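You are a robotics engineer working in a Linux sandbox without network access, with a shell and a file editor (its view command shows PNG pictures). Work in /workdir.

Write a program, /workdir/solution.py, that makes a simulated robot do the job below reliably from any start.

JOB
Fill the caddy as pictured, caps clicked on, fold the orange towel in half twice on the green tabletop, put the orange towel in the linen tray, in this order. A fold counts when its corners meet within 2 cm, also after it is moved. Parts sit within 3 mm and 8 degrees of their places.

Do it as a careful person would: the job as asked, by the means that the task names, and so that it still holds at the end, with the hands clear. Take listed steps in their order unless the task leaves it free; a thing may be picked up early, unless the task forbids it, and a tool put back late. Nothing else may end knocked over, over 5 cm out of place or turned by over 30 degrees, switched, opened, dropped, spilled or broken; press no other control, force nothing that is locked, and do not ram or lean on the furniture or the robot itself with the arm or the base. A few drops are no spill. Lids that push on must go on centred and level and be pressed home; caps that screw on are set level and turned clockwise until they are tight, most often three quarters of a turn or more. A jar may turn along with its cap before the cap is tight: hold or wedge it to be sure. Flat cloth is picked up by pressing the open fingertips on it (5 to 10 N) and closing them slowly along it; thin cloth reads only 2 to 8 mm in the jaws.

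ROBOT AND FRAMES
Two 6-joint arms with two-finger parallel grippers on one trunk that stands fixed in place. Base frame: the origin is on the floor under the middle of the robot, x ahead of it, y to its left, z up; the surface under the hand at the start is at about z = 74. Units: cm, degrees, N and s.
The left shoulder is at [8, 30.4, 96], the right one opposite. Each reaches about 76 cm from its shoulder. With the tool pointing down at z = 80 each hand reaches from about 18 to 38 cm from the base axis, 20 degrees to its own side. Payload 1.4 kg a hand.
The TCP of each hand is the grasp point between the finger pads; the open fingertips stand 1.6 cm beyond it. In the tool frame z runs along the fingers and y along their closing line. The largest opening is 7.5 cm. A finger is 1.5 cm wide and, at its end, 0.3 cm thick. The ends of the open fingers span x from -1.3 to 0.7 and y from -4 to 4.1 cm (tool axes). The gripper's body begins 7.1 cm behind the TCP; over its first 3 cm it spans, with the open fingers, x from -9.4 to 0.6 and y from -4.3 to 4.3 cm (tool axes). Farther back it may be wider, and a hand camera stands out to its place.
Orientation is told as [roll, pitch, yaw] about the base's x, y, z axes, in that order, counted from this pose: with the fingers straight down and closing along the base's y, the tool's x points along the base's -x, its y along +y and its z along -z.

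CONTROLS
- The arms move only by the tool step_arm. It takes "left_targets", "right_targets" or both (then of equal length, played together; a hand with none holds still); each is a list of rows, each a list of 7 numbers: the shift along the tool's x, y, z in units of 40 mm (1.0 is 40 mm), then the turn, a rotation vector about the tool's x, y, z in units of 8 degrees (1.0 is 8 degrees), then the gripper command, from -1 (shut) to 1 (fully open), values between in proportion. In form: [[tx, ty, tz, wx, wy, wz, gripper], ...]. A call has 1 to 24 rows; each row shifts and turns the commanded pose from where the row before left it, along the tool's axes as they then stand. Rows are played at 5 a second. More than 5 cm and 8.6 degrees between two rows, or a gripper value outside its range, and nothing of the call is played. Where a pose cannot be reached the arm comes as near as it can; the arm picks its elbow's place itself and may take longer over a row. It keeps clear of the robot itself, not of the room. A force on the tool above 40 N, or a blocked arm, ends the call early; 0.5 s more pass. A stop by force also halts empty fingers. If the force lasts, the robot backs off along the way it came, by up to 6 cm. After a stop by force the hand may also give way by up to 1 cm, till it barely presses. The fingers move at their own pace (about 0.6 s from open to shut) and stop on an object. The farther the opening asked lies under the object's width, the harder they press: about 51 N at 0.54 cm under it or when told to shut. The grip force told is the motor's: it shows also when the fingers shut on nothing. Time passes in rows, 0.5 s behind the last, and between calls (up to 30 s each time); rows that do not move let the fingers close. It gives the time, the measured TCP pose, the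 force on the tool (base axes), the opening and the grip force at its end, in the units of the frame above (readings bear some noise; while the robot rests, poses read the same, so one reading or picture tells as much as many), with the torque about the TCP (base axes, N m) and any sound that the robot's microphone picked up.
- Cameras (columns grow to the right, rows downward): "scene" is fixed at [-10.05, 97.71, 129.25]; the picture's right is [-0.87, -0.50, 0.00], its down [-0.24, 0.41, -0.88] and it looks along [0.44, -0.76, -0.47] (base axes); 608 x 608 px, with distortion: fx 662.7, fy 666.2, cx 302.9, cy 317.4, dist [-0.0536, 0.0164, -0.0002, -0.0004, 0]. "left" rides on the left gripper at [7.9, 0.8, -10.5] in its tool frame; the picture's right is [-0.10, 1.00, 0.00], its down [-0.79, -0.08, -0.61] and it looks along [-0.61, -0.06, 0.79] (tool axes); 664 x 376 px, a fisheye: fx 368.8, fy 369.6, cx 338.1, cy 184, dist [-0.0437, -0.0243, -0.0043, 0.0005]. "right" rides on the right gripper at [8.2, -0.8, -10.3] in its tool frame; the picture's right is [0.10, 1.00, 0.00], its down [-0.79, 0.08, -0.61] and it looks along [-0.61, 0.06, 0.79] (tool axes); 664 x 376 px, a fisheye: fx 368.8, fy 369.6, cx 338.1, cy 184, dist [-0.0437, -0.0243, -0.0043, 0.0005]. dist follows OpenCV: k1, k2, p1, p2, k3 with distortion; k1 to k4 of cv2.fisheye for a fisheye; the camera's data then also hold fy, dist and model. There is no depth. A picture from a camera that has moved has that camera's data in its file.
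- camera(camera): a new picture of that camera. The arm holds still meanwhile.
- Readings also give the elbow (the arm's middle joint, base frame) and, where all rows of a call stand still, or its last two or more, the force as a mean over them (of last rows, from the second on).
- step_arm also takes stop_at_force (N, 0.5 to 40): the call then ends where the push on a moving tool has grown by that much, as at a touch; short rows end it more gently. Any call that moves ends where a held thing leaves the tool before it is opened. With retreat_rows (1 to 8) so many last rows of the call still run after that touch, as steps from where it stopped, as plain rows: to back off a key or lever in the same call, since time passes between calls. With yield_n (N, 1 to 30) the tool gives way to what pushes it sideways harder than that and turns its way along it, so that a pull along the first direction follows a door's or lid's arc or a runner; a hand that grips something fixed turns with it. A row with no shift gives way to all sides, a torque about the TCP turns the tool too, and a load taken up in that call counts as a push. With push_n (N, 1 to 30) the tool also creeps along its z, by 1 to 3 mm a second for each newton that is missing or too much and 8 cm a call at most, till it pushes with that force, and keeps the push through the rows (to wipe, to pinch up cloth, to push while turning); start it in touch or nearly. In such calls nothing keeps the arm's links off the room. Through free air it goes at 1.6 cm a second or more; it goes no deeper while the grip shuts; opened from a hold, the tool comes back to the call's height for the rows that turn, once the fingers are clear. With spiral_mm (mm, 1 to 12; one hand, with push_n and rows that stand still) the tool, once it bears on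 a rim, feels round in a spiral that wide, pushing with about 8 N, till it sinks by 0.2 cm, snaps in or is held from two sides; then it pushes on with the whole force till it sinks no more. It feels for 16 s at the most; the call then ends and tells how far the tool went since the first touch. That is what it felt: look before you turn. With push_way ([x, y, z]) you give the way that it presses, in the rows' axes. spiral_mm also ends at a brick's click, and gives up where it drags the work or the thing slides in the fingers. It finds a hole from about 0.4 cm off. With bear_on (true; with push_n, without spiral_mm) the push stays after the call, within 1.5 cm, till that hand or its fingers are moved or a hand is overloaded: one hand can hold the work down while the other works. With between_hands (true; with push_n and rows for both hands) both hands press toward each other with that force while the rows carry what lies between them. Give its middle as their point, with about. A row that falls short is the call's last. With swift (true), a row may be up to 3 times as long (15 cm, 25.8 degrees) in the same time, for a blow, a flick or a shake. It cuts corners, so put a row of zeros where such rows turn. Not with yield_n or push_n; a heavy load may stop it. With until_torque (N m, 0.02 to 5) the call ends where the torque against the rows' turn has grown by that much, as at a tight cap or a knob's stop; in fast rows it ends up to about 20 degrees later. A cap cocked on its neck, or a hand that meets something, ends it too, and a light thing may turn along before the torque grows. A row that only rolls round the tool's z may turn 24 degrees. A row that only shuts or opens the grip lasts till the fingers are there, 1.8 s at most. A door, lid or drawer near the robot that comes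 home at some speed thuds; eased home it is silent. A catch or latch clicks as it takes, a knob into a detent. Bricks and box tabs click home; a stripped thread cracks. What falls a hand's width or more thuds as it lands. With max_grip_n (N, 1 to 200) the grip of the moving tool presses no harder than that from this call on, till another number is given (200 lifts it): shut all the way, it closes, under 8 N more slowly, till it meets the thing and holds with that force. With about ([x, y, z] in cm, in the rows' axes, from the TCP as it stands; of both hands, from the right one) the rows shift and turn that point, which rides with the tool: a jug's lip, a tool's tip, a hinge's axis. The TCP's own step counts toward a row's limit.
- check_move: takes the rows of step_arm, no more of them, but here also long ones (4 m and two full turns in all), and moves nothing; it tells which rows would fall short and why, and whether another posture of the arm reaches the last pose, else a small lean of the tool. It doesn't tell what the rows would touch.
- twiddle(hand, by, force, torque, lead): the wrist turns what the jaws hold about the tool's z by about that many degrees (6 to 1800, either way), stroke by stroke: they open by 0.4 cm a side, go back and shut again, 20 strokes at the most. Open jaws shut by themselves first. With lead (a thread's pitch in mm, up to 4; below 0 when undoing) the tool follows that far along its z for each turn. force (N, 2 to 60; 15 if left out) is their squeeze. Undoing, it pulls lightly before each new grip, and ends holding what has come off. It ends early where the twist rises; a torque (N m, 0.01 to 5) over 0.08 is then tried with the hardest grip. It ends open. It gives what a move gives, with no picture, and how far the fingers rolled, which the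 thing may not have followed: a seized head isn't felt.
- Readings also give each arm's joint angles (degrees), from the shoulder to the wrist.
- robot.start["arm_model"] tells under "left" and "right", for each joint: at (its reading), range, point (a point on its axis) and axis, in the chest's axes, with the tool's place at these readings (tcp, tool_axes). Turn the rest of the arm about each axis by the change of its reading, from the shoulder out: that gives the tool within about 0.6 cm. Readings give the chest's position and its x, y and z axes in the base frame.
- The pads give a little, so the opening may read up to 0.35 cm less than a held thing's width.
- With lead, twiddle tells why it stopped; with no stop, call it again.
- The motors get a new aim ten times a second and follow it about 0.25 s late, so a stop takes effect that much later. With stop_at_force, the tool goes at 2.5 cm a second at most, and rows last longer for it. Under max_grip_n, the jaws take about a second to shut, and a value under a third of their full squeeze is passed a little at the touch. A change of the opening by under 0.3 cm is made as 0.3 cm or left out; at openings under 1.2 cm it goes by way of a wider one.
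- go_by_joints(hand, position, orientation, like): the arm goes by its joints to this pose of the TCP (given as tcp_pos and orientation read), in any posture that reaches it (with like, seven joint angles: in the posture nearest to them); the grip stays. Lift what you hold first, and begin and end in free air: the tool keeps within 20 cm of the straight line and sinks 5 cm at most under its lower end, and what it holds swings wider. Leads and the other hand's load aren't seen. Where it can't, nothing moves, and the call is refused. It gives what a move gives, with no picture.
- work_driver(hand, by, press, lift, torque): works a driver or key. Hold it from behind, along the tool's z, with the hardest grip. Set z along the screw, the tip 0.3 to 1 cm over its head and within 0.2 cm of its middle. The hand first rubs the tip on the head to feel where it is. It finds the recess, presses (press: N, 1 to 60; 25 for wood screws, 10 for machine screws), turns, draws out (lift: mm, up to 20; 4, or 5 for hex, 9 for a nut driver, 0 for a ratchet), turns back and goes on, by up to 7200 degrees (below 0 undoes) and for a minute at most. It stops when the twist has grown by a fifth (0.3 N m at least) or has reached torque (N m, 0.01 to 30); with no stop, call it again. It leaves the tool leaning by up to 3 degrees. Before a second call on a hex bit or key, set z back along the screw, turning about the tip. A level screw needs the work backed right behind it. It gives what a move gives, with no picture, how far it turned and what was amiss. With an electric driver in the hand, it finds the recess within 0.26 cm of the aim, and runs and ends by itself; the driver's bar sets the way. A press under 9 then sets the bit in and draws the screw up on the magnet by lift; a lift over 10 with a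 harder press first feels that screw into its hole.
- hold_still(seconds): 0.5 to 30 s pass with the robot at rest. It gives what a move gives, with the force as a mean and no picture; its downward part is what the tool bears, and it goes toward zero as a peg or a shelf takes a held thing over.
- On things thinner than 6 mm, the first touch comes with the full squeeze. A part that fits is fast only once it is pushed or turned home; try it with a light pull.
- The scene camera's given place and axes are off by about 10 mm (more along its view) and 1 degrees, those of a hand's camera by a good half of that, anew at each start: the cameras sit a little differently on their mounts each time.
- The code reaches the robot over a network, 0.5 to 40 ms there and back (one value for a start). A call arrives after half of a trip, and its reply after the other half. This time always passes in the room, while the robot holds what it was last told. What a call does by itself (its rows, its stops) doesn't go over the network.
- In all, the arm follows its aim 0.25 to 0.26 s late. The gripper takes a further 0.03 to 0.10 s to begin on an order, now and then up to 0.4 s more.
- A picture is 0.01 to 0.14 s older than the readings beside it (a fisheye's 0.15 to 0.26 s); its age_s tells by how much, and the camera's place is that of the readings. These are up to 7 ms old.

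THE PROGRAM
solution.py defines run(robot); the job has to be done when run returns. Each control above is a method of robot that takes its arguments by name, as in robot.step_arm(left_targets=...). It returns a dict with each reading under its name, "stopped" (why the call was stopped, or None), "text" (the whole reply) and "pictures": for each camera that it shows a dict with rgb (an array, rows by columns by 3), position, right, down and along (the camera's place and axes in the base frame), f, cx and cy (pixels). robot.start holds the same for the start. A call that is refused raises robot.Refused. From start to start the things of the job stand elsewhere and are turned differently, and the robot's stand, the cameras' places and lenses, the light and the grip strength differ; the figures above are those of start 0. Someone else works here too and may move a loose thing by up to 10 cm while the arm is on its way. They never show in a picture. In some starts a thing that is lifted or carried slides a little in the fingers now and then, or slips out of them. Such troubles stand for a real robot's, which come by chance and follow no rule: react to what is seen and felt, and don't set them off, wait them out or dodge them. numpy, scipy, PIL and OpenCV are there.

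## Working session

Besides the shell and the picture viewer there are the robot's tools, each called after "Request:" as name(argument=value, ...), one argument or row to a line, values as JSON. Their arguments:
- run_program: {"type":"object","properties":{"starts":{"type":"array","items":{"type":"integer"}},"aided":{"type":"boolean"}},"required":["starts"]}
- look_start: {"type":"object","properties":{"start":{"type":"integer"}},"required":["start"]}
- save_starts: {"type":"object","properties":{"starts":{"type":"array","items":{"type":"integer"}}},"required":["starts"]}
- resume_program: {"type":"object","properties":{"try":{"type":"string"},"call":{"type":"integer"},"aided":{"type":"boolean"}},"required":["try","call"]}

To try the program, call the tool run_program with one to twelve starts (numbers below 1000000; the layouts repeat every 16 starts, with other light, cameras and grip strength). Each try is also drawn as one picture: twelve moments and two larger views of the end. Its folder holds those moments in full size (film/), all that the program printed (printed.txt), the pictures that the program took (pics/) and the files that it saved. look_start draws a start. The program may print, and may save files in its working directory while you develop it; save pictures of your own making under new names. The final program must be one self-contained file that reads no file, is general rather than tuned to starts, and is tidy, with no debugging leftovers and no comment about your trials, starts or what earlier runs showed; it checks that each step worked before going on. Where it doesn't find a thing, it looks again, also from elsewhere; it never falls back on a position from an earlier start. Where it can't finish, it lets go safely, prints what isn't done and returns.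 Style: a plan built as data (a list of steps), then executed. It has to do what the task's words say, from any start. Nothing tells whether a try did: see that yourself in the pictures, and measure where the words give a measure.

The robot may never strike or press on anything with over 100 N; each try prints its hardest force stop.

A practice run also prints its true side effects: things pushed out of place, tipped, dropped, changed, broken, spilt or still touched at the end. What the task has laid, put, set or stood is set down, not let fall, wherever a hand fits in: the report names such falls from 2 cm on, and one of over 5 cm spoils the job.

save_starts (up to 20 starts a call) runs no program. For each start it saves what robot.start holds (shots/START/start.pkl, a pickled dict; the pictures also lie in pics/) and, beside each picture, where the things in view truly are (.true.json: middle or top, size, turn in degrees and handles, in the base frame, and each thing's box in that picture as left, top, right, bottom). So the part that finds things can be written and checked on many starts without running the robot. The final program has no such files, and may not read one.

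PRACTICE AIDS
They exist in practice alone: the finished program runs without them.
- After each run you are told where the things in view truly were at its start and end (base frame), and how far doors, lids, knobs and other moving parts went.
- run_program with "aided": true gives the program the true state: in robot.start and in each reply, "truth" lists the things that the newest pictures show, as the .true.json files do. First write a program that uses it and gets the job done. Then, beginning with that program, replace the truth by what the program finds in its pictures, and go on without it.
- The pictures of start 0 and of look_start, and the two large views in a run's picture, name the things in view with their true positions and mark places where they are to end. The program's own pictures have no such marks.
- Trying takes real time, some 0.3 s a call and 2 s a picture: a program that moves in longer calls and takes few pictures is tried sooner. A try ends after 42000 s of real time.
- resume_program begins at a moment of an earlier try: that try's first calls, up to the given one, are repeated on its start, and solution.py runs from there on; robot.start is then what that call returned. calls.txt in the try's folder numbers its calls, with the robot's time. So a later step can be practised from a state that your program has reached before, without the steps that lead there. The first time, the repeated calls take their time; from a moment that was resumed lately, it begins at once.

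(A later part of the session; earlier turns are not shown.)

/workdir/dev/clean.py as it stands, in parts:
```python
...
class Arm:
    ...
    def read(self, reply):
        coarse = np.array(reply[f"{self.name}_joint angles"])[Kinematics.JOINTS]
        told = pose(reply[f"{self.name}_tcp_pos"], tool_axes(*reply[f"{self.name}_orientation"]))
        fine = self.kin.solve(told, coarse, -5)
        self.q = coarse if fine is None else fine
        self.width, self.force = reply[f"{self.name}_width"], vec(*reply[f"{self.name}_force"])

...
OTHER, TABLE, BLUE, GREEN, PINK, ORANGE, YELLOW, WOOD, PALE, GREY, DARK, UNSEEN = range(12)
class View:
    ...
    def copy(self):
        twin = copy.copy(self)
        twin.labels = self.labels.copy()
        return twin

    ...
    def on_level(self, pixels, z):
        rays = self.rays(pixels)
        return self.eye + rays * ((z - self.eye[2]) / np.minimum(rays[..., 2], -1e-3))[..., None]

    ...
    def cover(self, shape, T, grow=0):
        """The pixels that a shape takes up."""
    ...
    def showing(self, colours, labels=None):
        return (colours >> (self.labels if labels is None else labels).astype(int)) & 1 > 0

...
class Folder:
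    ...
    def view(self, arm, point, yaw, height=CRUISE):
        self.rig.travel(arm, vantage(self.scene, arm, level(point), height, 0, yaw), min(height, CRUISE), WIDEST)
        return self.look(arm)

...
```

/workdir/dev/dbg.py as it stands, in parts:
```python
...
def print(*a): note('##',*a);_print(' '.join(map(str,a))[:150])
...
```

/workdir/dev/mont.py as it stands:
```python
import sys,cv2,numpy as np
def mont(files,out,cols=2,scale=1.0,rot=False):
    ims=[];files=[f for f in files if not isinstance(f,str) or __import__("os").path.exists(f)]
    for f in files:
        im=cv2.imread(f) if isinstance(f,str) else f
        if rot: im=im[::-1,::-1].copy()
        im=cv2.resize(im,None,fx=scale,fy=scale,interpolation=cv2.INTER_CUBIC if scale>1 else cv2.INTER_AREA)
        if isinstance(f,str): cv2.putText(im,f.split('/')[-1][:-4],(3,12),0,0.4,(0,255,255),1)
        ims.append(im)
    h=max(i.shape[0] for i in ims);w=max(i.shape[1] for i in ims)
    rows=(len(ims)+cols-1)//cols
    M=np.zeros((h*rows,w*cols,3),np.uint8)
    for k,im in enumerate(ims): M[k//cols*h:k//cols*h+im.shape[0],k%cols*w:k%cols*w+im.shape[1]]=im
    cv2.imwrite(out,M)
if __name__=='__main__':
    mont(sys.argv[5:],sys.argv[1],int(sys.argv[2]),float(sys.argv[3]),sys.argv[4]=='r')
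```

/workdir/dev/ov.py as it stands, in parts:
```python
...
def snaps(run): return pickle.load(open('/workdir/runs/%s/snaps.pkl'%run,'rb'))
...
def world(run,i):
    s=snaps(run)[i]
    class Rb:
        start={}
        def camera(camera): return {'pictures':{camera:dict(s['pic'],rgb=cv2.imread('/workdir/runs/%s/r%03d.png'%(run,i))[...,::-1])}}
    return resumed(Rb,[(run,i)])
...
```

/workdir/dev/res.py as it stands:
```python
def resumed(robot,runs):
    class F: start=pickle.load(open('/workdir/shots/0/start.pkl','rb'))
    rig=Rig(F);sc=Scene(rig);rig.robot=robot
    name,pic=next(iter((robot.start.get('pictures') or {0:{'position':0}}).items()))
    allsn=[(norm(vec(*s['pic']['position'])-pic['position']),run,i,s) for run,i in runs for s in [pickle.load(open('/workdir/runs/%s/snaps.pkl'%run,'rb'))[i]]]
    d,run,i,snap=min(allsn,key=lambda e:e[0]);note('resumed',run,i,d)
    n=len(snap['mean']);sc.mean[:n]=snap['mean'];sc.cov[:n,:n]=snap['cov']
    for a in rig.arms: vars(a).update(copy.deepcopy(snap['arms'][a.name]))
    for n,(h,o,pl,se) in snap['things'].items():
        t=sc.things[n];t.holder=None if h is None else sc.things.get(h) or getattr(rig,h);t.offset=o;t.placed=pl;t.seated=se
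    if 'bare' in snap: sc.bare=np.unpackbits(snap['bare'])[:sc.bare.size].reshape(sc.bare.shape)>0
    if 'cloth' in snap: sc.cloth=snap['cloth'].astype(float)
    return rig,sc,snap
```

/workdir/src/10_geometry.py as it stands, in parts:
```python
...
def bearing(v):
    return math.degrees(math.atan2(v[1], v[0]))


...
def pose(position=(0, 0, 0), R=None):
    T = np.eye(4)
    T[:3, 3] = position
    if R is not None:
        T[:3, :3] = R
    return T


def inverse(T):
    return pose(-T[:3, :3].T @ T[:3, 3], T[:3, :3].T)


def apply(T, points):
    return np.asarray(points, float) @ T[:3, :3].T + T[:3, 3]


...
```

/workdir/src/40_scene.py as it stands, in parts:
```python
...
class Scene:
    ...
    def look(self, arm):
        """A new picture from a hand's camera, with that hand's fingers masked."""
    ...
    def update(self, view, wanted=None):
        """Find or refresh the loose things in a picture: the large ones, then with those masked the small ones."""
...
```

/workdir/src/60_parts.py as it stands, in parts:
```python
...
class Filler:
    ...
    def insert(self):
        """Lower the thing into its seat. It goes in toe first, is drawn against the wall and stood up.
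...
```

```bash
cd /workdir && for s in 144; do echo == $s; awk '/STEP seat the brush/,/STEP seat the coin/' runs/103_start$s/log.txt | cut -c1-190 | head -70; done; awk '/STEP seat the blue/,/STEP seat the pink/' runs/103_start142/log.txt | cut -c1-190 | head -50
```

```text
== 144
  [57 c160] STEP seat the brush
  [60 c166] took 2.36 1.73 [ 8.95  0.13 30.65] [  8.     0.   -90.66] [-0.06  0.   -0.25]
  [61 c171] held True [-0.02 -0.01  2.08] 0.0
  [61 c171] in hand [ 0.05 -0.02  0.06] [ 0.6   0.05 -0.22]
  [62 c174] held True [ 0.   -0.03  2.11] 0.4
  [62 c174] TEST drop brush [ 0.39 -1.06  0.  ]
  [62 c174] ## brush: dropped
  [68 c191] far fits brush 0 0.0 [(22, 0.96), (13, 0.42), (10, 0.3), (9, 0.24)]
  [68 c191] seated? brush True False [-3.17 -5.06  0.8 ] 0.0 0
  [69 c193] seated? brush True True [-3.17 -5.06  0.8 ] 0.0 0
  [70 c195] seated? brush True True [-3.17 -5.06  0.8 ] 0.0 0
  [71 c197] seated? brush True True [-3.17 -5.06  0.8 ] 0.0 0
  [72 c199] seated? brush True True [-3.17 -5.06  0.8 ] 0.0 0
  [72 c199] took 2.62 1.78 [ -7.35 -30.48  88.89] [ -8.   -30.    89.36] [ 0.11 -0.38 -0.18]
  [72 c199] ## brush: the fingers missed it
  [73 c204] seated? brush True True [-3.17 -5.06  0.8 ] 0.0 0
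  [74 c206] seated? brush True True [-3.17 -5.06  0.8 ] 0.0 0
  [75 c208] far fits brush 0 0.0 [(10, 0.42), (0, 0.0), (0, 0.0), (0, 0.0)]
  [75 c208] seated? brush True False [-3.17 -5.06  0.8 ] 0.0 0
  [75 c208] took 2.32 1.84 [ -0.34 -45.55  89.35] [  0.   -45.    89.39] [-0.04  0.04 -0.13]
  [76 c212] held True [0.01 0.46 1.69] -52.1
  [76 c212] in hand [-0.14  0.01 -0.63] [-0.08  6.52  0.08]
  [77 c214] held True [0.01 0.53 1.69] -52.3
  [78 c216] far fits brush 11 0.92 []
  [78 c216] held False [0.01 0.53 1.69] -52.3
  [79 c219] far fits brush 0 0.0 []
  [79 c219] held False [0.01 0.53 1.69] -52.3
  [79 c219] peck [0. 0. 0.] seen [-0.09  0.23  0.31] 0.6 [-4.3  1.3  3.2]
  [80 c223] seated? brush False True [-3.17 -5.06  0.8 ] 0.0 0
  [80 c223] check [ 0.  0. -0.] 0.0 [1. 0. 0.] False
  [80 c223] STEP seat the mug
  [81 c225] ## mug: it does not show where it was
  [84 c232] took 4.79 1.78 [-0.52 20.44  0.15] [  0.    20.   109.93] [-0.21  0.15 -0.25]
  [85 c235] held True [-0.27  0.02  5.78] 24.3
  [85 c235] in hand [-0.16 -0.02  0.3 ] [ 0.21 -3.9   0.2 ]
  [86 c238] held True [-0.38  0.21  5.58] 25.5
  [86 c238] TEST drop mug [0. 0. 0.]
  [86 c238] ## mug: dropped
  [92 c255] far fits mug 3 0.06 []
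  [92 c255] seated? mug True False [-3.    7.77  0.8 ] 0.0 0
  [93 c257] far fits mug 2 0.04 []
  [93 c257] seated? mug True False [-3.    7.77  0.8 ] 0.0 0
  [94 c259] far fits mug 2 0.04 []
  [94 c259] seated? mug True False [-3.    7.77  0.8 ] 0.0 0
  [94 c259] ## seat the mug: the mug is not to be found
  [94 c259] locate:1552 < fill:1561 < attempt:2891
  [94 c259] STEP seat the mug
  [100 c273] far fits mug 6 0.12 []
  [100 c273] seated? mug True False [-3.    7.77  0.8 ] 0.0 0
  [101 c275] far fits mug 3 0.05 []
  [101 c275] seated? mug True False [-3.    7.77  0.8 ] 0.0 0
  [102 c277] far fits mug 0 0.0 []
  [102 c277] seated? mug True False [-3.    7.77  0.8 ] 0.0 0
  [102 c277] ## seat the mug: the mug is not to be found
  [102 c277] locate:1552 < fill:1561 < attempt:2891
  [102 c277] STEP seat the coin
  [2 c10] STEP seat the blue bottle
  [2 c10] TEST slide blue bottle
  [3 c12] ## blue bottle: it does not show where it was
  [4 c15] ## blue bottle: it does not show where it was
  [10 c29] far fits blue bottle 0 0.0 []
  [10 c29] seated? blue bottle True False [3.3  7.19 0.8 ] 0.0 0
  [11 c31] far fits blue bottle 0 0.0 []
  [11 c31] seated? blue bottle True False [3.3  7.19 0.8 ] 0.0 0
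  [12 c33] far fits blue bottle 0 0.0 []
  [12 c33] seated? blue bottle True False [3.3  7.19 0.8 ] 0.0 0
  [12 c33] ## seat the blue bottle: the blue bottle is not to be found
  [12 c33] locate:1552 < fill:1561 < attempt:2891
  [12 c33] STEP seat the blue bottle
  [16 c43] ## blue bottle: it does not show where it was
  [17 c46] ## blue bottle: it does not show where it was
  [20 c53] took 3.64 0.21 [ -0.06  -5.23 -46.38] [ 0.   -5.   10.01] [ 0.11  0.12 -0.1 ]
  [21 c57] held True [ 0.05 -0.04  6.51] -5.4
  [21 c57] in hand [-0.03 -0.01  0.01] [-0.13  0.21 -0.  ]
  [22 c59] held True [ 0.04 -0.03  6.53] -5.7
  [23 c61] held True [ 0.03 -0.01  6.55] -6.0
  [24 c64] held True [ 0.02 -0.01  6.56] -5.9
  [24 c64] peck [0. 0. 0.] seen [-0.06 -0.03  1.06] 0.1 [-0.6  1.   1.5]
  [25 c69] seated? blue bottle False True [3.17 7.18 0.94] 0.5 0
  [25 c69] check [-0.13 -0.01  0.14] 0.5 [ 1.   -0.01  0.01] False
  [25 c69] STEP seat the green bottle
  [25 c69] TEST slide green bottle
  [28 c75] took 3.6 0.06 [ -0.4  -10.28  11.02] [  0.   -10.     9.94] [0.47 0.16 1.72]
  [29 c80] in hand [ 0. -0.  0.] [0. 0. 0.]
  [32 c87] held True [ 0.51 -0.05  8.05] -4.2
  [32 c87] peck [0. 0. 0.] seen [0.61 0.02 0.36] 6.9 [-5.4 -0.3  3.3]
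  [33 c92] seated? green bottle False True [3.1  1.   0.84] 0.3 0
  [33 c92] check [-0.2   0.02  0.04] 0.3 [ 1. -0. -0.] False
  [33 c92] STEP seat the pink bottle
```

```bash
cd /workdir && cat > /tmp/m.py <<'P'
import sys,cv2;sys.path.insert(0,'/workdir/dev')
from mont import mont
ims=[]
for a in sys.argv[3:]:
    s,f=a.split(':');im=cv2.imread('/workdir/runs/%s/%s'%(s,f))
    if im is None: print('none',a);continue
    if f[0]=='r': im=im[::-1,::-1].copy()
    cv2.putText(im,a[-13:],(5,20),0,0.6,(0,255,255),2);ims.append(im)
mont(ims,'/workdir/v/m.png',int(sys.argv[1]),float(sys.argv[2]))
P
A=103_start141;B=103_start142;C=103_start144; python3 /tmp/m.py 3 0.9 $A:o080.jpg $A:r084.png $A:o088.jpg $B:o080.jpg $B:r084.png $B:o088.jpg $C:o092.jpg $A:r095.png $B:r002.png; ls runs/$A | head -30 | tr '\n' ' '
```

```text
calls.txt film film.png log.txt o000.jpg o001.jpg o002.jpg o003.jpg o004.jpg o005.jpg o006.jpg o007.jpg o009.jpg o010.jpg o011.jpg o012.jpg o013.jpg o014.jpg o015.jpg o016.jpg o017.jpg o018.jpg o019.jpg o020.jpg o021.jpg o022.jpg o023.jpg o024.jpg o025.jpg o026.jpg 
```

View /workdir/v/m.png

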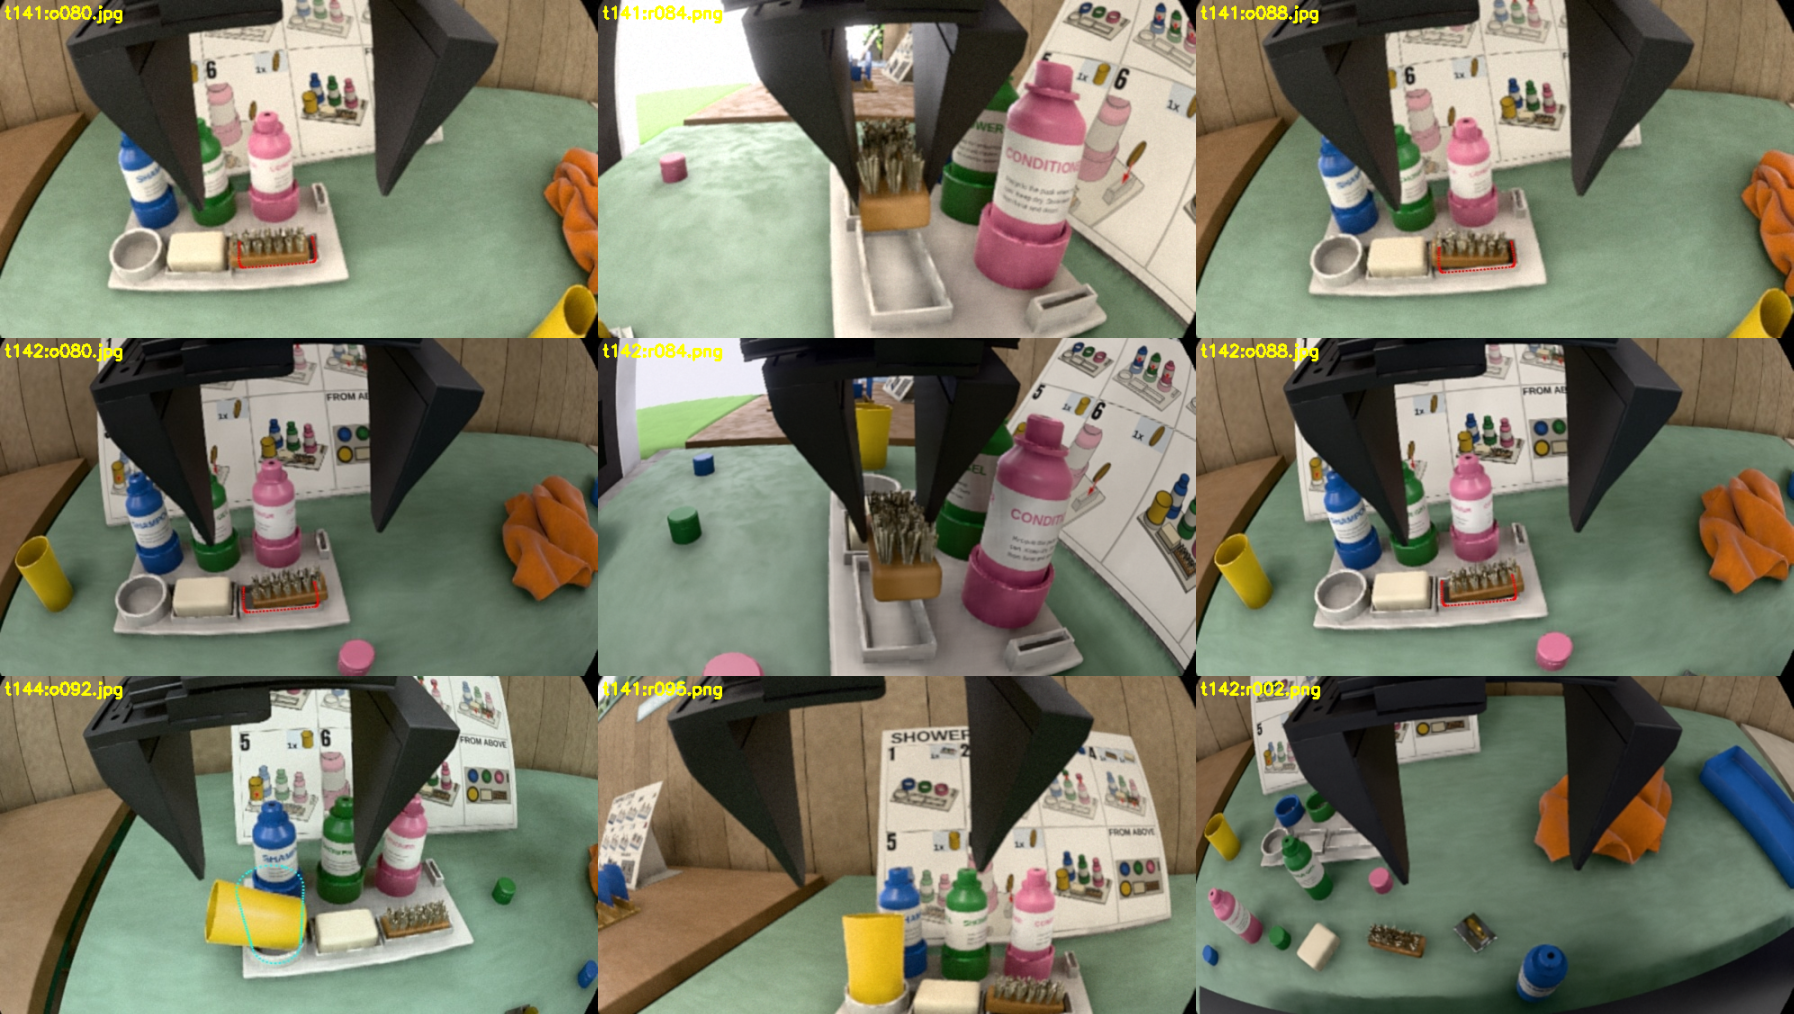

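```bash
cd /workdir && cat runs/101_start142/printed.txt | head; sed -n '/^def vantage/,/^def /p' src/50_reach.py; sed -n 1,116p src/35_things.py; B=103_start142;python3 /tmp/m.py 3 0.8 $B:o003.jpg $B:o004.jpg $B:o016.jpg $B:o017.jpg $B:o018.jpg 103_start141:o096.jpg
```

```text
blue bottle: it does not show where it was
blue bottle: it does not show where it was
blue bottle: the arm did not follow
All done.
def vantage(scene, arm, point, height, pitch=-5.0, yaw=None):
    """A free pose, with the TCP at a height, from which the hand's camera has a point well in view."""
    yaw = facing(arm, point) if yaw is None else yaw
    choices = itertools.product((0, 15, -15, 30, -30, 50, -50, 75, -75, 100, -100), (0, 10, -10, -20, 20), (25, 18, 32), (0, 4))
    hidden = []
    for turn, lean, angle, rise in sorted(choices, key=lambda c: abs(c[0]) + 1.5 * abs(c[1]) + 2 * abs(c[2] - 25) + 6 * c[3]):
        R = tool_axes(0, pitch + lean, yaw + turn)
        eye, ray = R @ arm.mount[:3, 3], R @ vec(-math.sin(math.radians(angle)), 0, math.cos(math.radians(angle)))
        if ray[2] < -0.48:
            T = pose(point - eye - ray * (point[2] - eye[2] - height - rise) / ray[2], R)
            clear = in_line_of_sight(scene, T[:3, 3] + eye, point)
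            if (clear or not hidden) and clearance(scene, T, WIDEST) > 1.5 and arm.reaches(T):
                if clear:
                    return T
                hidden.append(T)
    if not hidden:
        raise Trouble(f"the {arm.name} hand finds no place to look at {point.round()} from")
    return hidden[0]


# A grip: the height of the point taken on the thing, that point in the tool's frame, the jaws' width for each
# turn of the hand against the thing (None: any turn), the squeeze, the room beside the fingers, the best pitch,
# and the steepest pitch at which a thing held by its ends goes in well.
Grip = namedtuple("Grip", "height point widths force room pitch steepest", defaults=(90,))

# A hold: the hand's poses in the frames of the thing and of its seat, the jaws' width on it and before, and how awkward it is.
Hold = namedtuple("Hold", "pick place width opening cost")


def comfort(gap):
# ---------------------------------------------------------------- the things of the job

WHITE = (PALE, GREY)
METAL = (PALE, GREY, DARK, WOOD, OTHER, YELLOW)
FLOOR = 0.8
COLOURS = {"blue": BLUE, "green": GREEN, "pink": PINK}
RINGS = {"blue": (3.3, 7.19), "green": (3.3, 0.98), "pink": (3.3, -5.23)}
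MUG_RING, SOAP_DISH, BRUSH_DISH, SLOT = (-3.0, 7.77), (-3.17, 1.63), (-3.17, -5.06), (3.23, -9.7)
COLLAR, WAIST = 9.04, 5.5


def bottle_shape(colour):
    return [turned([(1.85, 0), (1.89, 0.05), (1.89, 3.3)], [colour]),
            turned([(1.92, 3.3), (1.92, 7.08)], WHITE),
            turned([(1.89, 7.08), (1.89, 7.71), (1.31, 8.48)], [colour]),
            turned([(1.34, 8.8), (1.34, COLLAR)], [colour]),
            turned([(0.89, 8.48), (0.89, 10.04), (0.76, 10.2)], [colour])]


def cap_shape(colour):
    return [turned([(1.35, 0), (1.35, 1.87), (1.23, 2.0)], [colour])]


def ring_shape(colour, at=(0, 0)):
    return [turned([(2.365, FLOOR), (2.365, 3.37)], [colour], at)]


def disc(radius, thickness, colours):
    """A coin about its middle, its faces looking along y."""
    angles = np.arange(24) * np.pi / 12
    return Piece([(radius * math.sin(a), y, radius * math.cos(a)) for a in angles
                  for y in (-thickness / 2, thickness / 2)], colours, 0.15)


@functools.lru_cache(maxsize=64)
def finger_shape(width):
    """Both fingers in the tool's frame."""
    shape = []
    for side in (1, -1):
        def level(z, front, back, thickness):
            return [(front, side * width / 2, z), (front, side * (width / 2 + thickness), z),
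                    (back, side * width / 2, z), (back, side * (width / 2 + 0.15), z)]

        tip, knee, root = level(1.65, 0.47, -0.71, 0.28), level(-0.62, 0.45, -2.49, 0.69), level(-3, 0.45, -3.93, 1.61)
        shape += [Piece(tip + knee, [DARK, GREY], 0.15), Piece(knee + root, [DARK, GREY], 0.15),
                  Piece(level(-2.9, 0.55, -4.03, 1.7) + level(-7, 1, -9, 3), [])]
    return shape


MUG = [turned([(2.15, 0), (2.47, 6.95), (2.42, 7.0)], [YELLOW])]
SOAP = [block((3.4, 5.0, 2.17), 0, WHITE, rounding=0.51)]
BRISTLES = (2.2, 6.1, 1.35)
BRUSH = [block(BRISTLES, 1.15, []), block((2.4, 6.4, 1.2), 0, METAL + (ORANGE,), rounding=0.3)]
ROUGH_BRUSH = [block((2.3, 6.2, 2.4), 0, METAL + (ORANGE,), rounding=0.3), block((1, 1, 0.5), 0.3, (WOOD, YELLOW))]
HOLDER_FOOT = 3.0
HOLDER = [block((2.7, 0.9, 2.4), 0.4, []), block((4.0, HOLDER_FOOT, 0.02), 0.38, METAL)]
ROUGH_HOLDER = [HOLDER[1], block((1.5, 0.1, 1.5), 1.2, (YELLOW, WOOD))]
EMPTY_HOLDER = [block((3.0, 0.9, 1.0), 0.4, []), HOLDER[1]]
COIN = [disc(1.3, 0.22, (YELLOW, WOOD, OTHER))]
CADDY = [block((12.37, 21.6, 0.585), FLOOR - 0.585, WHITE, rounding=0.29),
         turned([(2.65, FLOOR), (2.65, 2.37)], WHITE, MUG_RING),
         block((4.15, 5.7, 0.87), FLOOR, WHITE, SOAP_DISH),
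         block((3.15, 7.15, 0.87), FLOOR, WHITE, BRUSH_DISH),
         block((3.45, 1.0, 1.22), FLOOR, WHITE, SLOT)]
CADDY += [ring_shape(COLOURS[name], at)[0] for name, at in RINGS.items()]
TRAY = [Piece([(x * (14 + r * math.cos(a)), y * (9 + r * math.sin(a)), z) for r, z in ((1.35, 0), (1.5, 4.4))
               for a in np.radians(range(0, 91, 22)) for x in (1, -1) for y in (1, -1)], [BLUE], 0.5)]
FURNITURE = [block((40, 90, 11), TABLE_Z, [], (-4.5, 0)), turned([(6, 85), (6, 104)], [], (7, 30.4)),
             turned([(6, 85), (6, 104)], [], (7, -30.4))]


def on_its_side(radius, flare=0.0):
    """The pose of a round thing that lies with its top toward x and its waist over the origin."""
    return pose((-WAIST, 0, radius), rot((0, math.radians(90 - flare), 0)))


class Thing:
    """Something to be found. It is at a spot on the table, or rides on a holder: a hand or another thing."""

    def __init__(self, name, shape, period=0, rough=None, tipping=None):
        self.name, self.shape, self.rough, self.period = name, shape, rough or shape, period
        self.upright, self.tipping, self.tipped, self.strayed = shape, tipping, False, False
        self.spot, self.index, self.placed, self.misfits = None, None, False, 0
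        self.holder, self.offset, self.seated, self.hints = None, None, False, []
        self.height, self.large = max(piece.high[2] for piece in shape), shape[0].radius > 10
        self.colours = functools.reduce(lambda a, b: a | b, [piece.colours for piece in shape + self.rough])

    @property
    def found(self):
        return self.holder.found if isinstance(self.holder, Thing) else self.placed

    def pose(self):
        return on_table(*self.spot) if self.holder is None else self.holder.pose() @ self.offset

    def put_on(self, holder, offset, seated=False):
        self.holder, self.offset, self.seated, self.placed, self.hints = holder, offset, seated, True, []

    def lose(self):
        self.hints = [vec(*self.pose()[:2, 3], 0)]
        self.holder, self.offset, self.seated, self.placed, self.misfits, self.strayed = None, None, False, False, 0, True

    def tip(self, tipped):
        """Think of the thing as lying on its side, or as standing."""
        self.shape = self.rough = [piece.moved(self.tipping) for piece in self.upright] if tipped else self.upright
        self.tipped, self.period, self.height = tipped, 360 * tipped, max(piece.high[2] for piece in self.shape)


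def job_things():
    things = [Thing("caddy", CADDY, 360)]
    things += [Thing(f"{name} bottle", bottle_shape(colour), tipping=on_its_side(1.9)) for name, colour in COLOURS.items()]
    things += [Thing("mug", MUG, tipping=on_its_side(2.15, 2.6))]
    things += [Thing(f"{name} cap", cap_shape(colour)) for name, colour in COLOURS.items()]
    things += [Thing("soap", SOAP, 180), Thing("brush", BRUSH, 180, ROUGH_BRUSH),
               Thing("coin holder", HOLDER, 180, ROUGH_HOLDER), Thing("coin", COIN, 180), Thing("tray", TRAY, 180)]
    things[-2].put_on(things[-3], pose((0, 0, 1.75)))
    return {thing.name: thing for thing in things}
```

View /workdir/v/m.png

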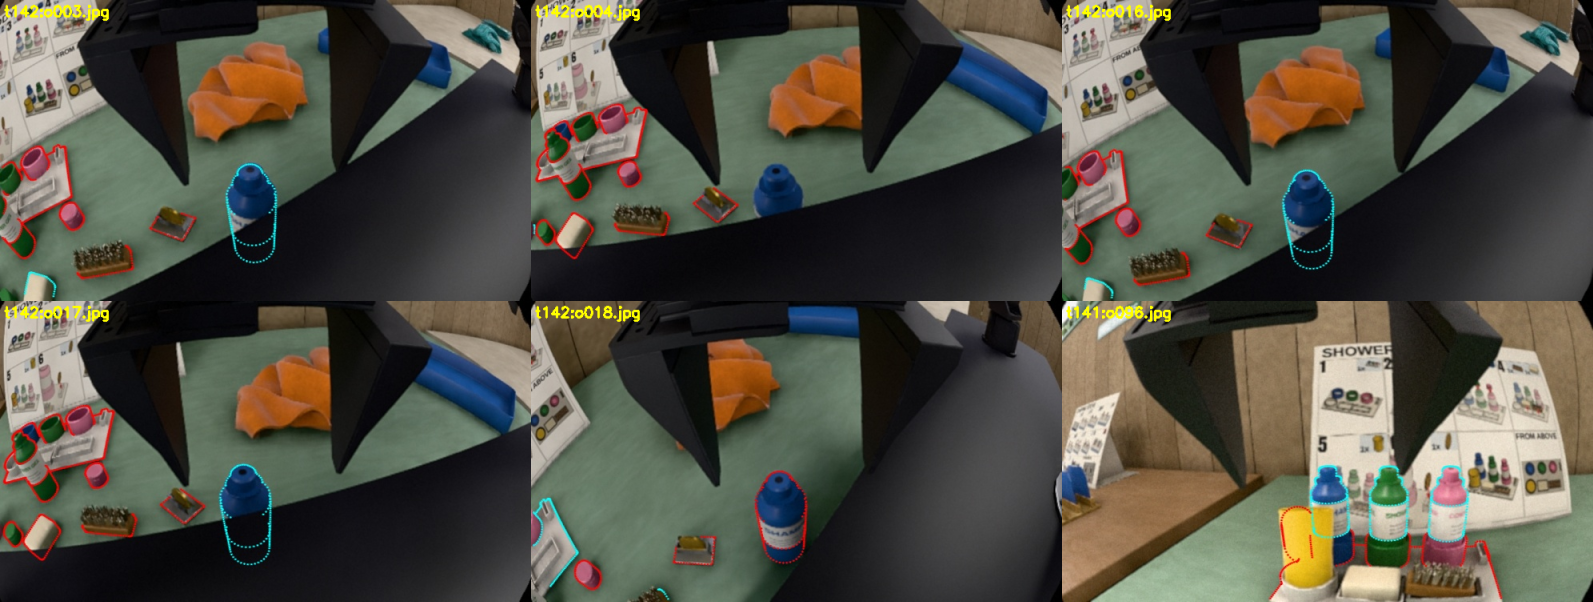

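```bash
cd /workdir && sed -n 1,60p src/50_reach.py; sed -n '/^class Holds/,$p' src/50_reach.py; sed -n '/^class View/,/^def outline/p' src/30_vision.py | head -120
```

```text
# ---------------------------------------------------------------- room for the hand

CRUISE = 90.0


@functools.lru_cache(maxsize=32)
def finger_points(opening):
    points = []
    for z in np.arange(1.65, -6.5, -0.8):
        back = np.interp(-z, (-1.65, 0.62, 2.9, 4.9, 5.6), (-0.75, -2.55, -4.7, -7.7, -9.6))
        thickness = np.interp(-z, (-1.65, 0.62, 3.0, 6.0), (0.3, 0.7, 1.6, 2.4))
        for x in np.linspace(back, 0.55, 2 + int(0.55 - back)):
            outer = opening / 2 + np.interp(x, (back, 0.55), (0.3 + 0.25 * thickness, thickness))
            points += [(x, side * y, z) for side in (1, -1) for y in (opening / 2, outer)]
    return np.array(points)


def clearance(scene, T, opening, between=()):
    """How near the hand at T comes to anything but the table. The fingers may touch what is between them."""
    body = apply(T, HAND_BODY)
    points = np.vstack([body, apply(T, finger_points(round(opening, 1)))])
    gaps = [from_trunk(points) - 0.5, body[:, 2].min() - TABLE_Z - 0.8]
    if scene.caddy.found:
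        local = apply(inverse(scene.caddy.pose()), points)
        gaps.append(np.maximum(0.8 * (7.5 + 0.73 * local[:, 2] - local[:, 0]), -34 - local[:, 1]).min())
    for thing in scene.things.values():
        if thing.found and not isinstance(thing.holder, Arm):
            local = apply(inverse(thing.pose()), body if thing in between else points)
            local = local[np.linalg.norm(local, axis=1) < 18]
            low = 2.1 if thing is scene.caddy else 0.0
            gaps += [piece.gap(local).min() for piece in thing.shape if len(local) and piece.high[2] > low]
    return min(gaps)


def wrist_clearance(scene, arm, T):
    """How near the wrist's motors come to the tall things."""
    motors = arm.kin.chain(arm.joints_for(T))[1][3:5]
    return min((thing.shape[-1].gap(apply(inverse(thing.pose()), motors)).min() - 6.0
                for thing in scene.things.values() if thing.found and thing.height > 5), default=math.inf)


def bulk(arm, q):
    """Balls that make up an arm at these joint angles: their middles and radii."""
    T, joints, _ = arm.kin.chain(q)
    hand = apply(T, np.vstack([HAND_BODY, finger_points(5.0)[::4]]))
    links = np.vstack([np.linspace(joints[i], joints[i + 1], count) for i, count in ((2, 9), (3, 3), (4, 3))])
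    return np.vstack([hand, links]), np.r_[np.zeros(len(hand)), np.full(len(links), 4.5)]


def apart(arm, T, other, q=None):
    """How far an arm with its hand at T keeps from the other arm."""
    joints = arm.joints_for(T)
    if joints is None:
        return -math.inf
    (mine, sizes), (theirs, their_sizes) = bulk(arm, joints), bulk(other, other.here if q is None else q)
    return (cdist(mine, theirs) - sizes[:, None] - their_sizes).min()


def facing(arm, point):
    """The hand's most natural yaw at a point."""
class Holds:
    """Ways to take a thing and put it in a seat, with the most room for the hand at both ends and the fingers off the towel.

    ways_in are the poses, in the seat's frame, that the thing passes on its way there.
    """

    def __init__(self, scene, arm, thing, grip, shunned, base=None, ways_in=(pose(4 * UP),)):
        self.scene, self.arm, self.grip, self.shunned, self.ways_in = scene, arm, grip, shunned, ways_in
        self.thing, self.start, self.off_towel, self.room = thing, thing.pose(), scene.off_towel(), scene.room(thing)
        self.between = (thing, thing.holder, None if base is scene.caddy else base)

    def best(self, at, turn, roll, pitch, opening):
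        """The cost and the pose of the best hand for the thing at a place."""
        scene, arm, taking, ranked = self.scene, self.arm, at is self.start, []
        for yaw in range(-120, 121, 10) if turn is None else [wrap(bearing(at[:3, 0]) + turn)]:
            R = tool_axes(roll, pitch, yaw)
            T = pose(apply(at, (0, 0, self.grip.height)) - R @ self.grip.point, R)
            gap = clearance(scene, T, opening, self.between)
            cost = abs(wrap(yaw - facing(arm, at[:3, 3]))) / 150 - comfort(gap)
            if taking:
                repeats = sum(math.degrees(norm(rotvec(R @ other.T))) < 14 for other in self.shunned)
                hidden = not in_line_of_sight(scene, apply(T, arm.mount[:3, 3]) + 3 * UP, at[:3, 3] + UP)
                snag = max(0.0, 3 - self.off_towel(apply(T, finger_points(round(opening, 1))[:40])).min())
                cost += 0.8 * repeats + 0.5 * (hidden + snag)
            ranked.append((cost, gap, T))
        for cost, gap, T in sorted(ranked, key=lambda entry: entry[0]):
            passed = [shifted(T, 5 * UP)] if taking else [at @ way @ inverse(at) @ T for way in self.ways_in]
            if gap > -0.6 and arm.reaches(T, *passed, margin=3.0):
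                least = min(gap, clearance(scene, passed[-1], opening, self.between), wrist_clearance(scene, arm, T))
                return cost + comfort(gap) - comfort(least), inverse(at) @ T
        return math.inf, None

    def taken(self, turns, width, roll, pitches):
        """The cost, the pose and the opening of the best hand to take the thing."""
        entries, grip = [], self.grip
        for room, turn, pitch in itertools.product((grip.room, 0.55 * grip.room), turns, pitches):
            opening = min(WIDEST, width + 2 * room)
            cost, T = self.best(self.start, turn, roll, pitch, opening)
            entries.append((cost + 0.6 * (grip.room - room) + abs(pitch - grip.pitch) / 120, T, opening))
        return cheapest(entries)

    def level(self, seat):
        """The best hold that keeps the thing the same way up, or None.

        A thing may square up to jaws that are rolled against it, so its seat has to be within reach without the roll as well.
        """
        grip, thin, options, pitches = self.grip, self.thing.name == "coin", [], range(30, -51, -5)
        any_way = self.taken((0, 180), grip.widths[0], 0, pitches) if thin else None
        for (turn, width), pitch in itertools.product(grip.widths.items(), pitches):
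            turns = [turn, turn + 180] if self.thing.period == 180 else [turn]
            square = {way: self.best(seat, way, 0, pitch, width + 0.5) for way in turns}
            for roll in (0, 3, -3, 6, -6) if thin else (0, 8, -8) if turn == 90 else (0,):
                cost, place = cheapest(self.best(seat, way, roll, pitch, width + 0.5) if roll and square[way][0] < math.inf
                                       else square[way] for way in turns)
                if place is not None:
                    toll, pick, opening = any_way or self.taken(turns, width, roll, [pitch])
                    cost += toll + abs(pitch - grip.pitch) / 120 + abs(roll) / (12 if thin else 30)
                    cost += 0.3 if turn == 90 else 2.0 * (pitch > grip.steepest)
                    options.append((cost, Hold(pick, place, width, opening, cost)))
        return cheapest(option for option in options if option[0] < math.inf)[1]

    def righting(self, seat):
        """The best hold that turns a thing from its side onto its bottom, or None. The hand pitches by a right angle."""
        width, options = self.grip.widths[0], []
        for pitch in (40, 35, 30, 25, -30, -35, -40, -45, -50):
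            toll, pick, opening = self.taken([0 if pitch > 0 else 180], width, 0, [pitch])
            if pick is not None:
                cost, place = self.best(seat, None, 0, pitch - 90 * np.sign(pitch), width + 0.5)
                options.append((cost + toll, Hold(pick, place, width, opening, cost + toll)))
        return cheapest(option for option in options if option[0] < math.inf)[1]

    def awkwardness(self, place):
        """How hard it would be to lay the thing on its side at a place, and to right it from there."""
        squeeze = -comfort(self.room(apply(place, [(x, 0, 0) for x in range(-5, 6)])).min() - 3.0)
        return squeeze + min(self.best(place, turn, 0, pitch, WIDEST - 1)[0] for turn, pitch in ((0, 35), (180, -40)))


def free_spots(scene, thing):
    """Places on the table that are easy to reach, the clearest first."""
    others = np.array([other.pose()[:3, 3] for other in scene.things.values() if other.found and other is not thing])
    others = np.vstack([others, apply(scene.caddy.pose(), lattice((-6, 6), (-11, 11), (0, 0), 4))])
    spots = lattice((30, 42), (10, 50), (TABLE_Z, TABLE_Z), 2.0)
    room = np.linalg.norm((spots[:, None] - others)[..., :2], axis=2).min(axis=1)
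    worth = np.minimum(room, 11) - 0.1 * np.linalg.norm(spots - thing.pose()[:3, 3], axis=1)
    return [spots[i] for i in np.argsort(-worth) if scene.may_lie_at(spots[i] + (-3, 3, 0))]
class View:
    """A picture with its lens, its pose in the base frame and a colour label for each pixel."""

    def __init__(self, picture):
        self.rgb = np.asarray(picture["rgb"], np.float32)
        self.height, self.width = self.rgb.shape[:2]
        self.focal = vec(picture["f"], picture["fy"])
        self.centre = vec(picture["cx"], picture["cy"])
        self.dist = np.array(picture["dist"], float)
        self.fisheye = picture["model"] == "fisheye"
        self.pose = camera_pose(picture)
        self.labels = self.label_colours()

    def label_colours(self):
        """Colours are judged against the tabletop's, which takes out exposure and colour cast."""
        level = np.log(cv2.GaussianBlur(self.rgb, (0, 0), 0.7) + 8)
        red, blue, bright = level[..., 0] - level[..., 1], level[..., 2] - level[..., 1], level.max(axis=2)
        table = (red < -0.07) & (red > -0.45) & (blue < -0.03) & (blue > -0.45) & (bright > 4.2)
        usual = (-0.16, -0.21, 5.0)
        if table.sum() > 4000:
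            usual = [np.median(channel[table]) for channel in (red, blue, bright)]
        red, blue, bright = red - usual[0], blue - usual[1], bright - usual[2]
        shade = np.minimum(bright, 0)
        labels = np.full(red.shape, OTHER, np.uint8)
        neutral = (red > 0.08) & (red < 0.42) & (blue > -0.16) & (blue < 0.42)
        labels[neutral] = GREY
        labels[neutral & (bright > -0.3)] = PALE
        labels[(bright < -0.55) & (red > -0.05) & (red < 0.5) & (blue > -0.25)] = DARK
        labels[(red < 0.085) & (blue < 0.13) & (blue > -0.6)] = TABLE
        labels[(red > 0.15) & (blue < -0.2)] = WOOD
        labels[(bright < -1.05) | ((bright < -0.7) & (red > 0.085))] = DARK
        labels[(red > 0.1) & (red < 0.62) & (blue < -0.6 + 0.3 * shade)] = YELLOW
        labels[(red > 0.56 - 0.15 * shade) & (blue < 0.08)] = ORANGE
        labels[(red > 0.42 - 0.1 * shade) & (blue > 0.13)] = PINK
        labels[(red < 0.1) & (blue - 0.25 * red > 0.42)] = BLUE
        labels[(red < -0.1) & (blue < -0.1) & (red + blue < -0.42 + 0.65 * shade)] = GREEN
        self.creamy, self.ruddy = bright - 3 * blue, red
        return labels

    def copy(self):
        twin = copy.copy(self)
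        twin.labels = self.labels.copy()
        return twin

    @property
    def eye(self):
        return self.pose[:3, 3]

    def project(self, points):
        """Pixels of base-frame points; those behind or far beside the camera land outside the picture."""
        local = (np.asarray(points, float) - self.eye) @ self.pose[:3, :3]
        radius = np.maximum(np.hypot(local[..., 0], local[..., 1]), 1e-9)
        angle = np.arctan2(radius, local[..., 2])
        k = self.dist
        if self.fisheye:
            a = angle * angle
            spread = np.where(angle < 1.15, angle * (1 + a * (k[0] + a * (k[1] + a * (k[2] + a * k[3])))), 2 * angle)
        else:
            a = np.tan(np.minimum(angle, 1.0)) ** 2
            spread = np.sqrt(a) * (1 + a * (k[0] + a * k[1]))
        return self.centre + self.focal * local[..., :2] * (spread / radius)[..., None]

    def rays(self, pixels):
        flat = (np.asarray(pixels, float) - self.centre) / self.focal
        spread = np.maximum(np.linalg.norm(flat, axis=-1), 1e-9)
        k, guess = self.dist, spread
        for _ in range(12):
            a = guess * guess
            grown = 1 + a * (k[0] + a * (k[1] + (a * (k[2] + a * k[3]) if self.fisheye else 0)))
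            guess = np.minimum(spread / grown, 1.25)
        angle = guess if self.fisheye else np.arctan(guess)
        local = np.concatenate([flat * (np.sin(angle) / spread)[..., None], np.cos(angle)[..., None]], axis=-1)
        return local @ self.pose[:3, :3].T

    def on_level(self, pixels, z):
        rays = self.rays(pixels)
        return self.eye + rays * ((z - self.eye[2]) / np.minimum(rays[..., 2], -1e-3))[..., None]

    def inside(self, pixels, border=0):
        u, v = pixels[..., 0], pixels[..., 1]
        within_lens = np.linalg.norm((pixels - self.centre) / self.focal, axis=-1) < 0.93
        return (u >= border) & (v >= border) & (u <= self.width - 1 - border) & (v <= self.height - 1 - border) & within_lens

    def labels_at(self, pixels):
        u = np.clip(np.rint(pixels[..., 0]), 0, self.width - 1).astype(int)
        v = np.clip(np.rint(pixels[..., 1]), 0, self.height - 1).astype(int)
        return np.where(self.inside(pixels), self.labels[v, u], UNSEEN)

    def cover(self, shape, T, grow=0):
        """The pixels that a shape takes up."""
        mask = np.zeros((self.height, self.width), np.uint8)
        for piece in shape:
            pixels = self.project(apply(T, piece.points))
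            if self.inside(pixels, -30).any():
                cv2.fillConvexPoly(mask, cv2.convexHull(np.rint(pixels).astype(np.int32)), 1)
        kernel = np.ones((2 * abs(grow) + 1,) * 2, np.uint8)
        return (cv2.dilate if grow > 0 else cv2.erode)(mask, kernel) > 0

    def facing(self, solids):
        """The pixels whose rays meet large solids that stand in the base frame."""
        grid = np.stack(np.meshgrid(np.arange(2, self.width, 4), np.arange(2, self.height, 4)), axis=-1)
        met = np.any([np.isfinite(solid.entry(self.eye, self.rays(grid).reshape(-1, 3))) for solid in solids], axis=0)
        return cv2.resize(met.reshape(grid.shape[:2]).astype(np.uint8), (self.width, self.height)) > 0

    def showing(self, colours, labels=None):
        return (colours >> (self.labels if labels is None else labels).astype(int)) & 1 > 0

    def sample(self, image, pixels):
        pixels = pixels.astype(np.float32)
        return cv2.remap(image, pixels[..., 0], pixels[..., 1], cv2.INTER_LINEAR, borderMode=cv2.BORDER_REPLICATE)

    def find_edges(self, pixels, normals, colours, reach, against_dark):
        """Along each normal, how far off the nearest place lies where the wanted colour ends (nan: none)."""
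        offsets = np.arange(-reach - 4, reach + 4.01, 0.5)
        lines = pixels[:, None] + offsets[None, :, None] * normals[:, None]
        labels = self.labels_at(lines)
        own = self.showing(colours[:, None], labels).astype(int)
        unknown = (labels == UNSEEN) | ((labels == DARK) & (own == 0) & (not against_dark))
        middle = np.arange(8, len(offsets) - 8)
        before = sum(own[:, middle - k] for k in (0, 1, 3, 5))
```

```bash
cd /workdir && sed -n '/^def in_line_of_sight/,/^def vantage/p' src/50_reach.py; cat > dev/q7.py <<'P'
"""lengthwise offset of the brush in its dish"""
import sys;sys.path.insert(0,'/workdir/dev')
import ov
from ov import *
from multiprocessing import Pool
def along(view,thing):
    T=thing.pose();wood=view.showing(1<<WOOD|1<<YELLOW|1<<ORANGE)&view.cover(thing.shape[1:],T,25)
    inside=(wood&view.cover(thing.shape[1:],T,3)).sum()
    out=[inside,round(inside/max(wood.sum(),1),2)]
    for w in (wood,ndimage.binary_opening(wood,np.ones((2,3)))):
        if w.sum()<30: continue
        y=apply(inverse(T),view.on_level(np.argwhere(w)[:,::-1],T[2,3]+1.0))[:,1];lo,hi=np.percentile(y,(1,99))
        out.append('lo %.2f hi %.2f mid %.2f'%(lo,hi,(lo+hi)/2))
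    return out
def one(run):
    out=[];L=open('/workdir/runs/%s/log.txt'%run).read()
    if 'STEP seat the brush' not in L: return []
    part=L.split('STEP seat the brush')[1].split('STEP')[0]
    idx=[int(m) for m in re.findall(r'\[(\d+) c\d+\] '+('seated' if run>'103' else 'check'),part)]
    for i in idx:
        if not os.path.exists('/workdir/runs/%s/r%03d.png'%(run,i)): continue
        rig,sc,_=world(run,i);v=sc.look(rig.left);u=v.copy();sc.update(v);u.pose=v.pose;t=sc.things['brush']
        out.append((run,i,round(bearing(t.pose()[:3,3]-v.eye)),*along(u,t)))
    return out
if __name__=='__main__':
    runs=[f.split('/')[-2] for f in sorted(glob.glob('/workdir/runs/*/snaps.pkl')) if int(f.split('/')[-2][:3]) in (86,87,88,89,91,92,93,94,100,103) and os.path.getsize(f)]
    for r in sum(Pool(2).map(one,runs,1),[]): print(*r)
P
python3 dev/q7.py
```

```text
def in_line_of_sight(scene, eye, point):
    """Whether neither the robot nor a tall thing stands between an eye and a point."""
    rays = unit(point + np.array([(0, 0, 0), (0, 0, TABLE_Z - point[2])]) - eye)
    solids = [(piece, np.eye(4)) for piece in FURNITURE]
    solids += [(piece, thing.pose()) for thing in scene.things.values() if thing.found and thing.height > 5
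               and not isinstance(thing.holder, Arm) and norm((thing.pose()[:3, 3] - point)[:2]) > 2 for piece in thing.shape[:3]]
    return all(piece.entry(apply(inverse(T), eye), rays @ T[:3, :3]).min() > norm(point - eye) for piece, T in solids)


def vantage(scene, arm, point, height, pitch=-5.0, yaw=None):
086_start65 66 1 1218 1.0 lo -3.19 hi 3.15 mid -0.02 lo -3.19 hi 3.15 mid -0.02
086_start67 106 -1 1136 1.0 lo -3.22 hi 3.22 mid 0.00 lo -3.21 hi 3.23 mid 0.01
087_start68 73 -2 1381 1.0 lo -3.16 hi 3.26 mid 0.05 lo -3.16 hi 3.26 mid 0.05
087_start74 78 1 925 1.0 lo -3.19 hi 3.11 mid -0.04 lo -3.13 hi 3.11 mid -0.01
088_start72 69 1 796 1.0 lo -3.23 hi 3.07 mid -0.08 lo -3.20 hi 3.07 mid -0.07
088_start75 114 -1 1325 1.0 lo -3.22 hi 3.10 mid -0.06 lo -3.21 hi 3.10 mid -0.05
089_start73 110 1 1473 1.0 lo -3.23 hi 3.26 mid 0.02 lo -3.23 hi 3.25 mid 0.01
089_start76 71 0 1348 1.0 lo -3.25 hi 3.12 mid -0.06 lo -3.26 hi 3.12 mid -0.07
089_start78 92 1 1251 0.99 lo -3.24 hi 3.23 mid -0.01 lo -3.25 hi 3.16 mid -0.04
089_start79 66 0 1206 1.0 lo -3.18 hi 3.19 mid 0.01 lo -3.17 hi 3.19 mid 0.01
091_start108 68 0 1360 1.0 lo -3.28 hi 3.07 mid -0.10 lo -3.27 hi 3.07 mid -0.10
091_start85 85 2 1249 1.0 lo -3.27 hi 3.18 mid -0.04 lo -3.26 hi 3.19 mid -0.04
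091_start87 81 1 1300 1.0 lo -3.18 hi 3.20 mid 0.01 lo -3.18 hi 3.19 mid 0.01
091_start88 67 -1 1189 1.0 lo -3.19 hi 3.18 mid -0.00 lo -3.17 hi 3.18 mid 0.00
092_start80 74 0 1191 1.0 lo -3.17 hi 3.23 mid 0.03 lo -3.13 hi 3.15 mid 0.01
092_start81 67 0 978 1.0 lo -3.17 hi 3.16 mid -0.00 lo -3.06 hi 3.16 mid 0.05
092_start82 76 0 1202 1.0 lo -3.20 hi 3.23 mid 0.01 lo -3.18 hi 3.22 mid 0.02
092_start83 90 1 1636 0.99 lo -3.21 hi 3.28 mid 0.04 lo -3.21 hi 3.28 mid 0.04
092_start86 66 1 1276 1.0 lo -3.31 hi 3.19 mid -0.06 lo -3.31 hi 3.11 mid -0.10
092_start90 66 1 1073 1.0 lo -3.23 hi 3.26 mid 0.01 lo -3.22 hi 3.26 mid 0.02
093_start84 66 -1 1216 1.0 lo -3.18 hi 3.25 mid 0.03 lo -3.16 hi 3.17 mid 0.00
093_start89 96 1 1414 1.0 lo -3.21 hi 3.12 mid -0.05 lo -3.21 hi 3.12 mid -0.05
093_start91 89 1 1494 0.99 lo -3.25 hi 3.23 mid -0.01 lo -3.26 hi 3.23 mid -0.01
093_start93 77 -2 1420 1.0 lo -3.23 hi 3.25 mid 0.01 lo -3.23 hi 3.18 mid -0.02
093_start94 72 1 1732 0.98 lo -3.29 hi 4.05 mid 0.38 lo -3.29 hi 3.21 mid -0.04
093_start95 72 -2 1213 1.0 lo -3.20 hi 3.22 mid 0.01 lo -3.18 hi 3.21 mid 0.02
100_start117 67 0 1134 1.0 lo -3.19 hi 3.20 mid 0.00 lo -3.19 hi 3.17 mid -0.01
100_start135 67 2 1496 1.0 lo -3.23 hi 3.24 mid 0.00 lo -3.24 hi 3.18 mid -0.03
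103_start141 80 0 1512 0.92 lo -2.65 hi 4.28 mid 0.81 lo -2.65 hi 3.96 mid 0.65
103_start141 81 76 550 0.97 lo -2.58 hi 4.77 mid 1.09 lo -2.58 hi 0.48 mid -1.05
103_start141 82 79 2298 0.88 lo -2.49 hi 1.94 mid -0.28 lo -2.49 hi -0.03 mid -1.26
103_start141 83 79 2792 0.88 lo -2.39 hi 3.68 mid 0.65 lo -2.39 hi 0.96 mid -0.72
103_start141 88 0 1468 0.95 lo -2.64 hi 3.70 mid 0.53 lo -2.62 hi 3.70 mid 0.54
103_start142 80 0 1261 0.9 lo -4.01 hi 2.25 mid -0.88 lo -4.01 hi 2.25 mid -0.88
103_start142 81 90 714 1.0 lo -3.86 hi 3.36 mid -0.25 lo -3.86 hi 2.33 mid -0.77
103_start142 82 77 2686 0.97 lo -3.92 hi 2.29 mid -0.82 lo -3.92 hi 2.20 mid -0.86
103_start142 83 78 3321 0.96 lo -3.91 hi 0.37 mid -1.77 lo -3.91 hi -0.56 mid -2.24
103_start142 88 0 1358 0.92 lo -3.88 hi 2.45 mid -0.72 lo -3.88 hi 2.45 mid -0.72
103_start144 68 2 1187 0.9 lo -3.90 hi 2.30 mid -0.80 lo -3.90 hi 2.30 mid -0.80
103_start144 69 -44 1127 0.9 lo -4.25 hi 2.49 mid -0.88 lo -4.25 hi 2.50 mid -0.88
103_start144 70 90 800 1.0 lo -3.85 hi 2.76 mid -0.54 lo -3.86 hi -0.03 mid -1.95
103_start144 71 79 2951 0.96 lo -3.83 hi 5.04 mid 0.60 lo -3.82 hi 5.04 mid 0.61
103_start144 72 81 3286 0.91 lo -3.73 hi 6.57 mid 1.42 lo -3.71 hi 6.41 mid 1.35
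103_start144 73 91 725 1.0 lo -3.65 hi 2.44 mid -0.60 lo -3.65 hi 2.15 mid -0.75
103_start144 74 88 2869 0.96 lo -3.63 hi 6.16 mid 1.27 lo -3.61 hi 3.86 mid 0.12
103_start144 75 88 2888 0.85 lo -3.64 hi 13.85 mid 5.11 lo -3.60 hi 12.16 mid 4.28
103_start144 80 2 1007 1.0 lo -3.20 hi 3.12 mid -0.04 lo -3.20 hi 3.12 mid -0.04
```

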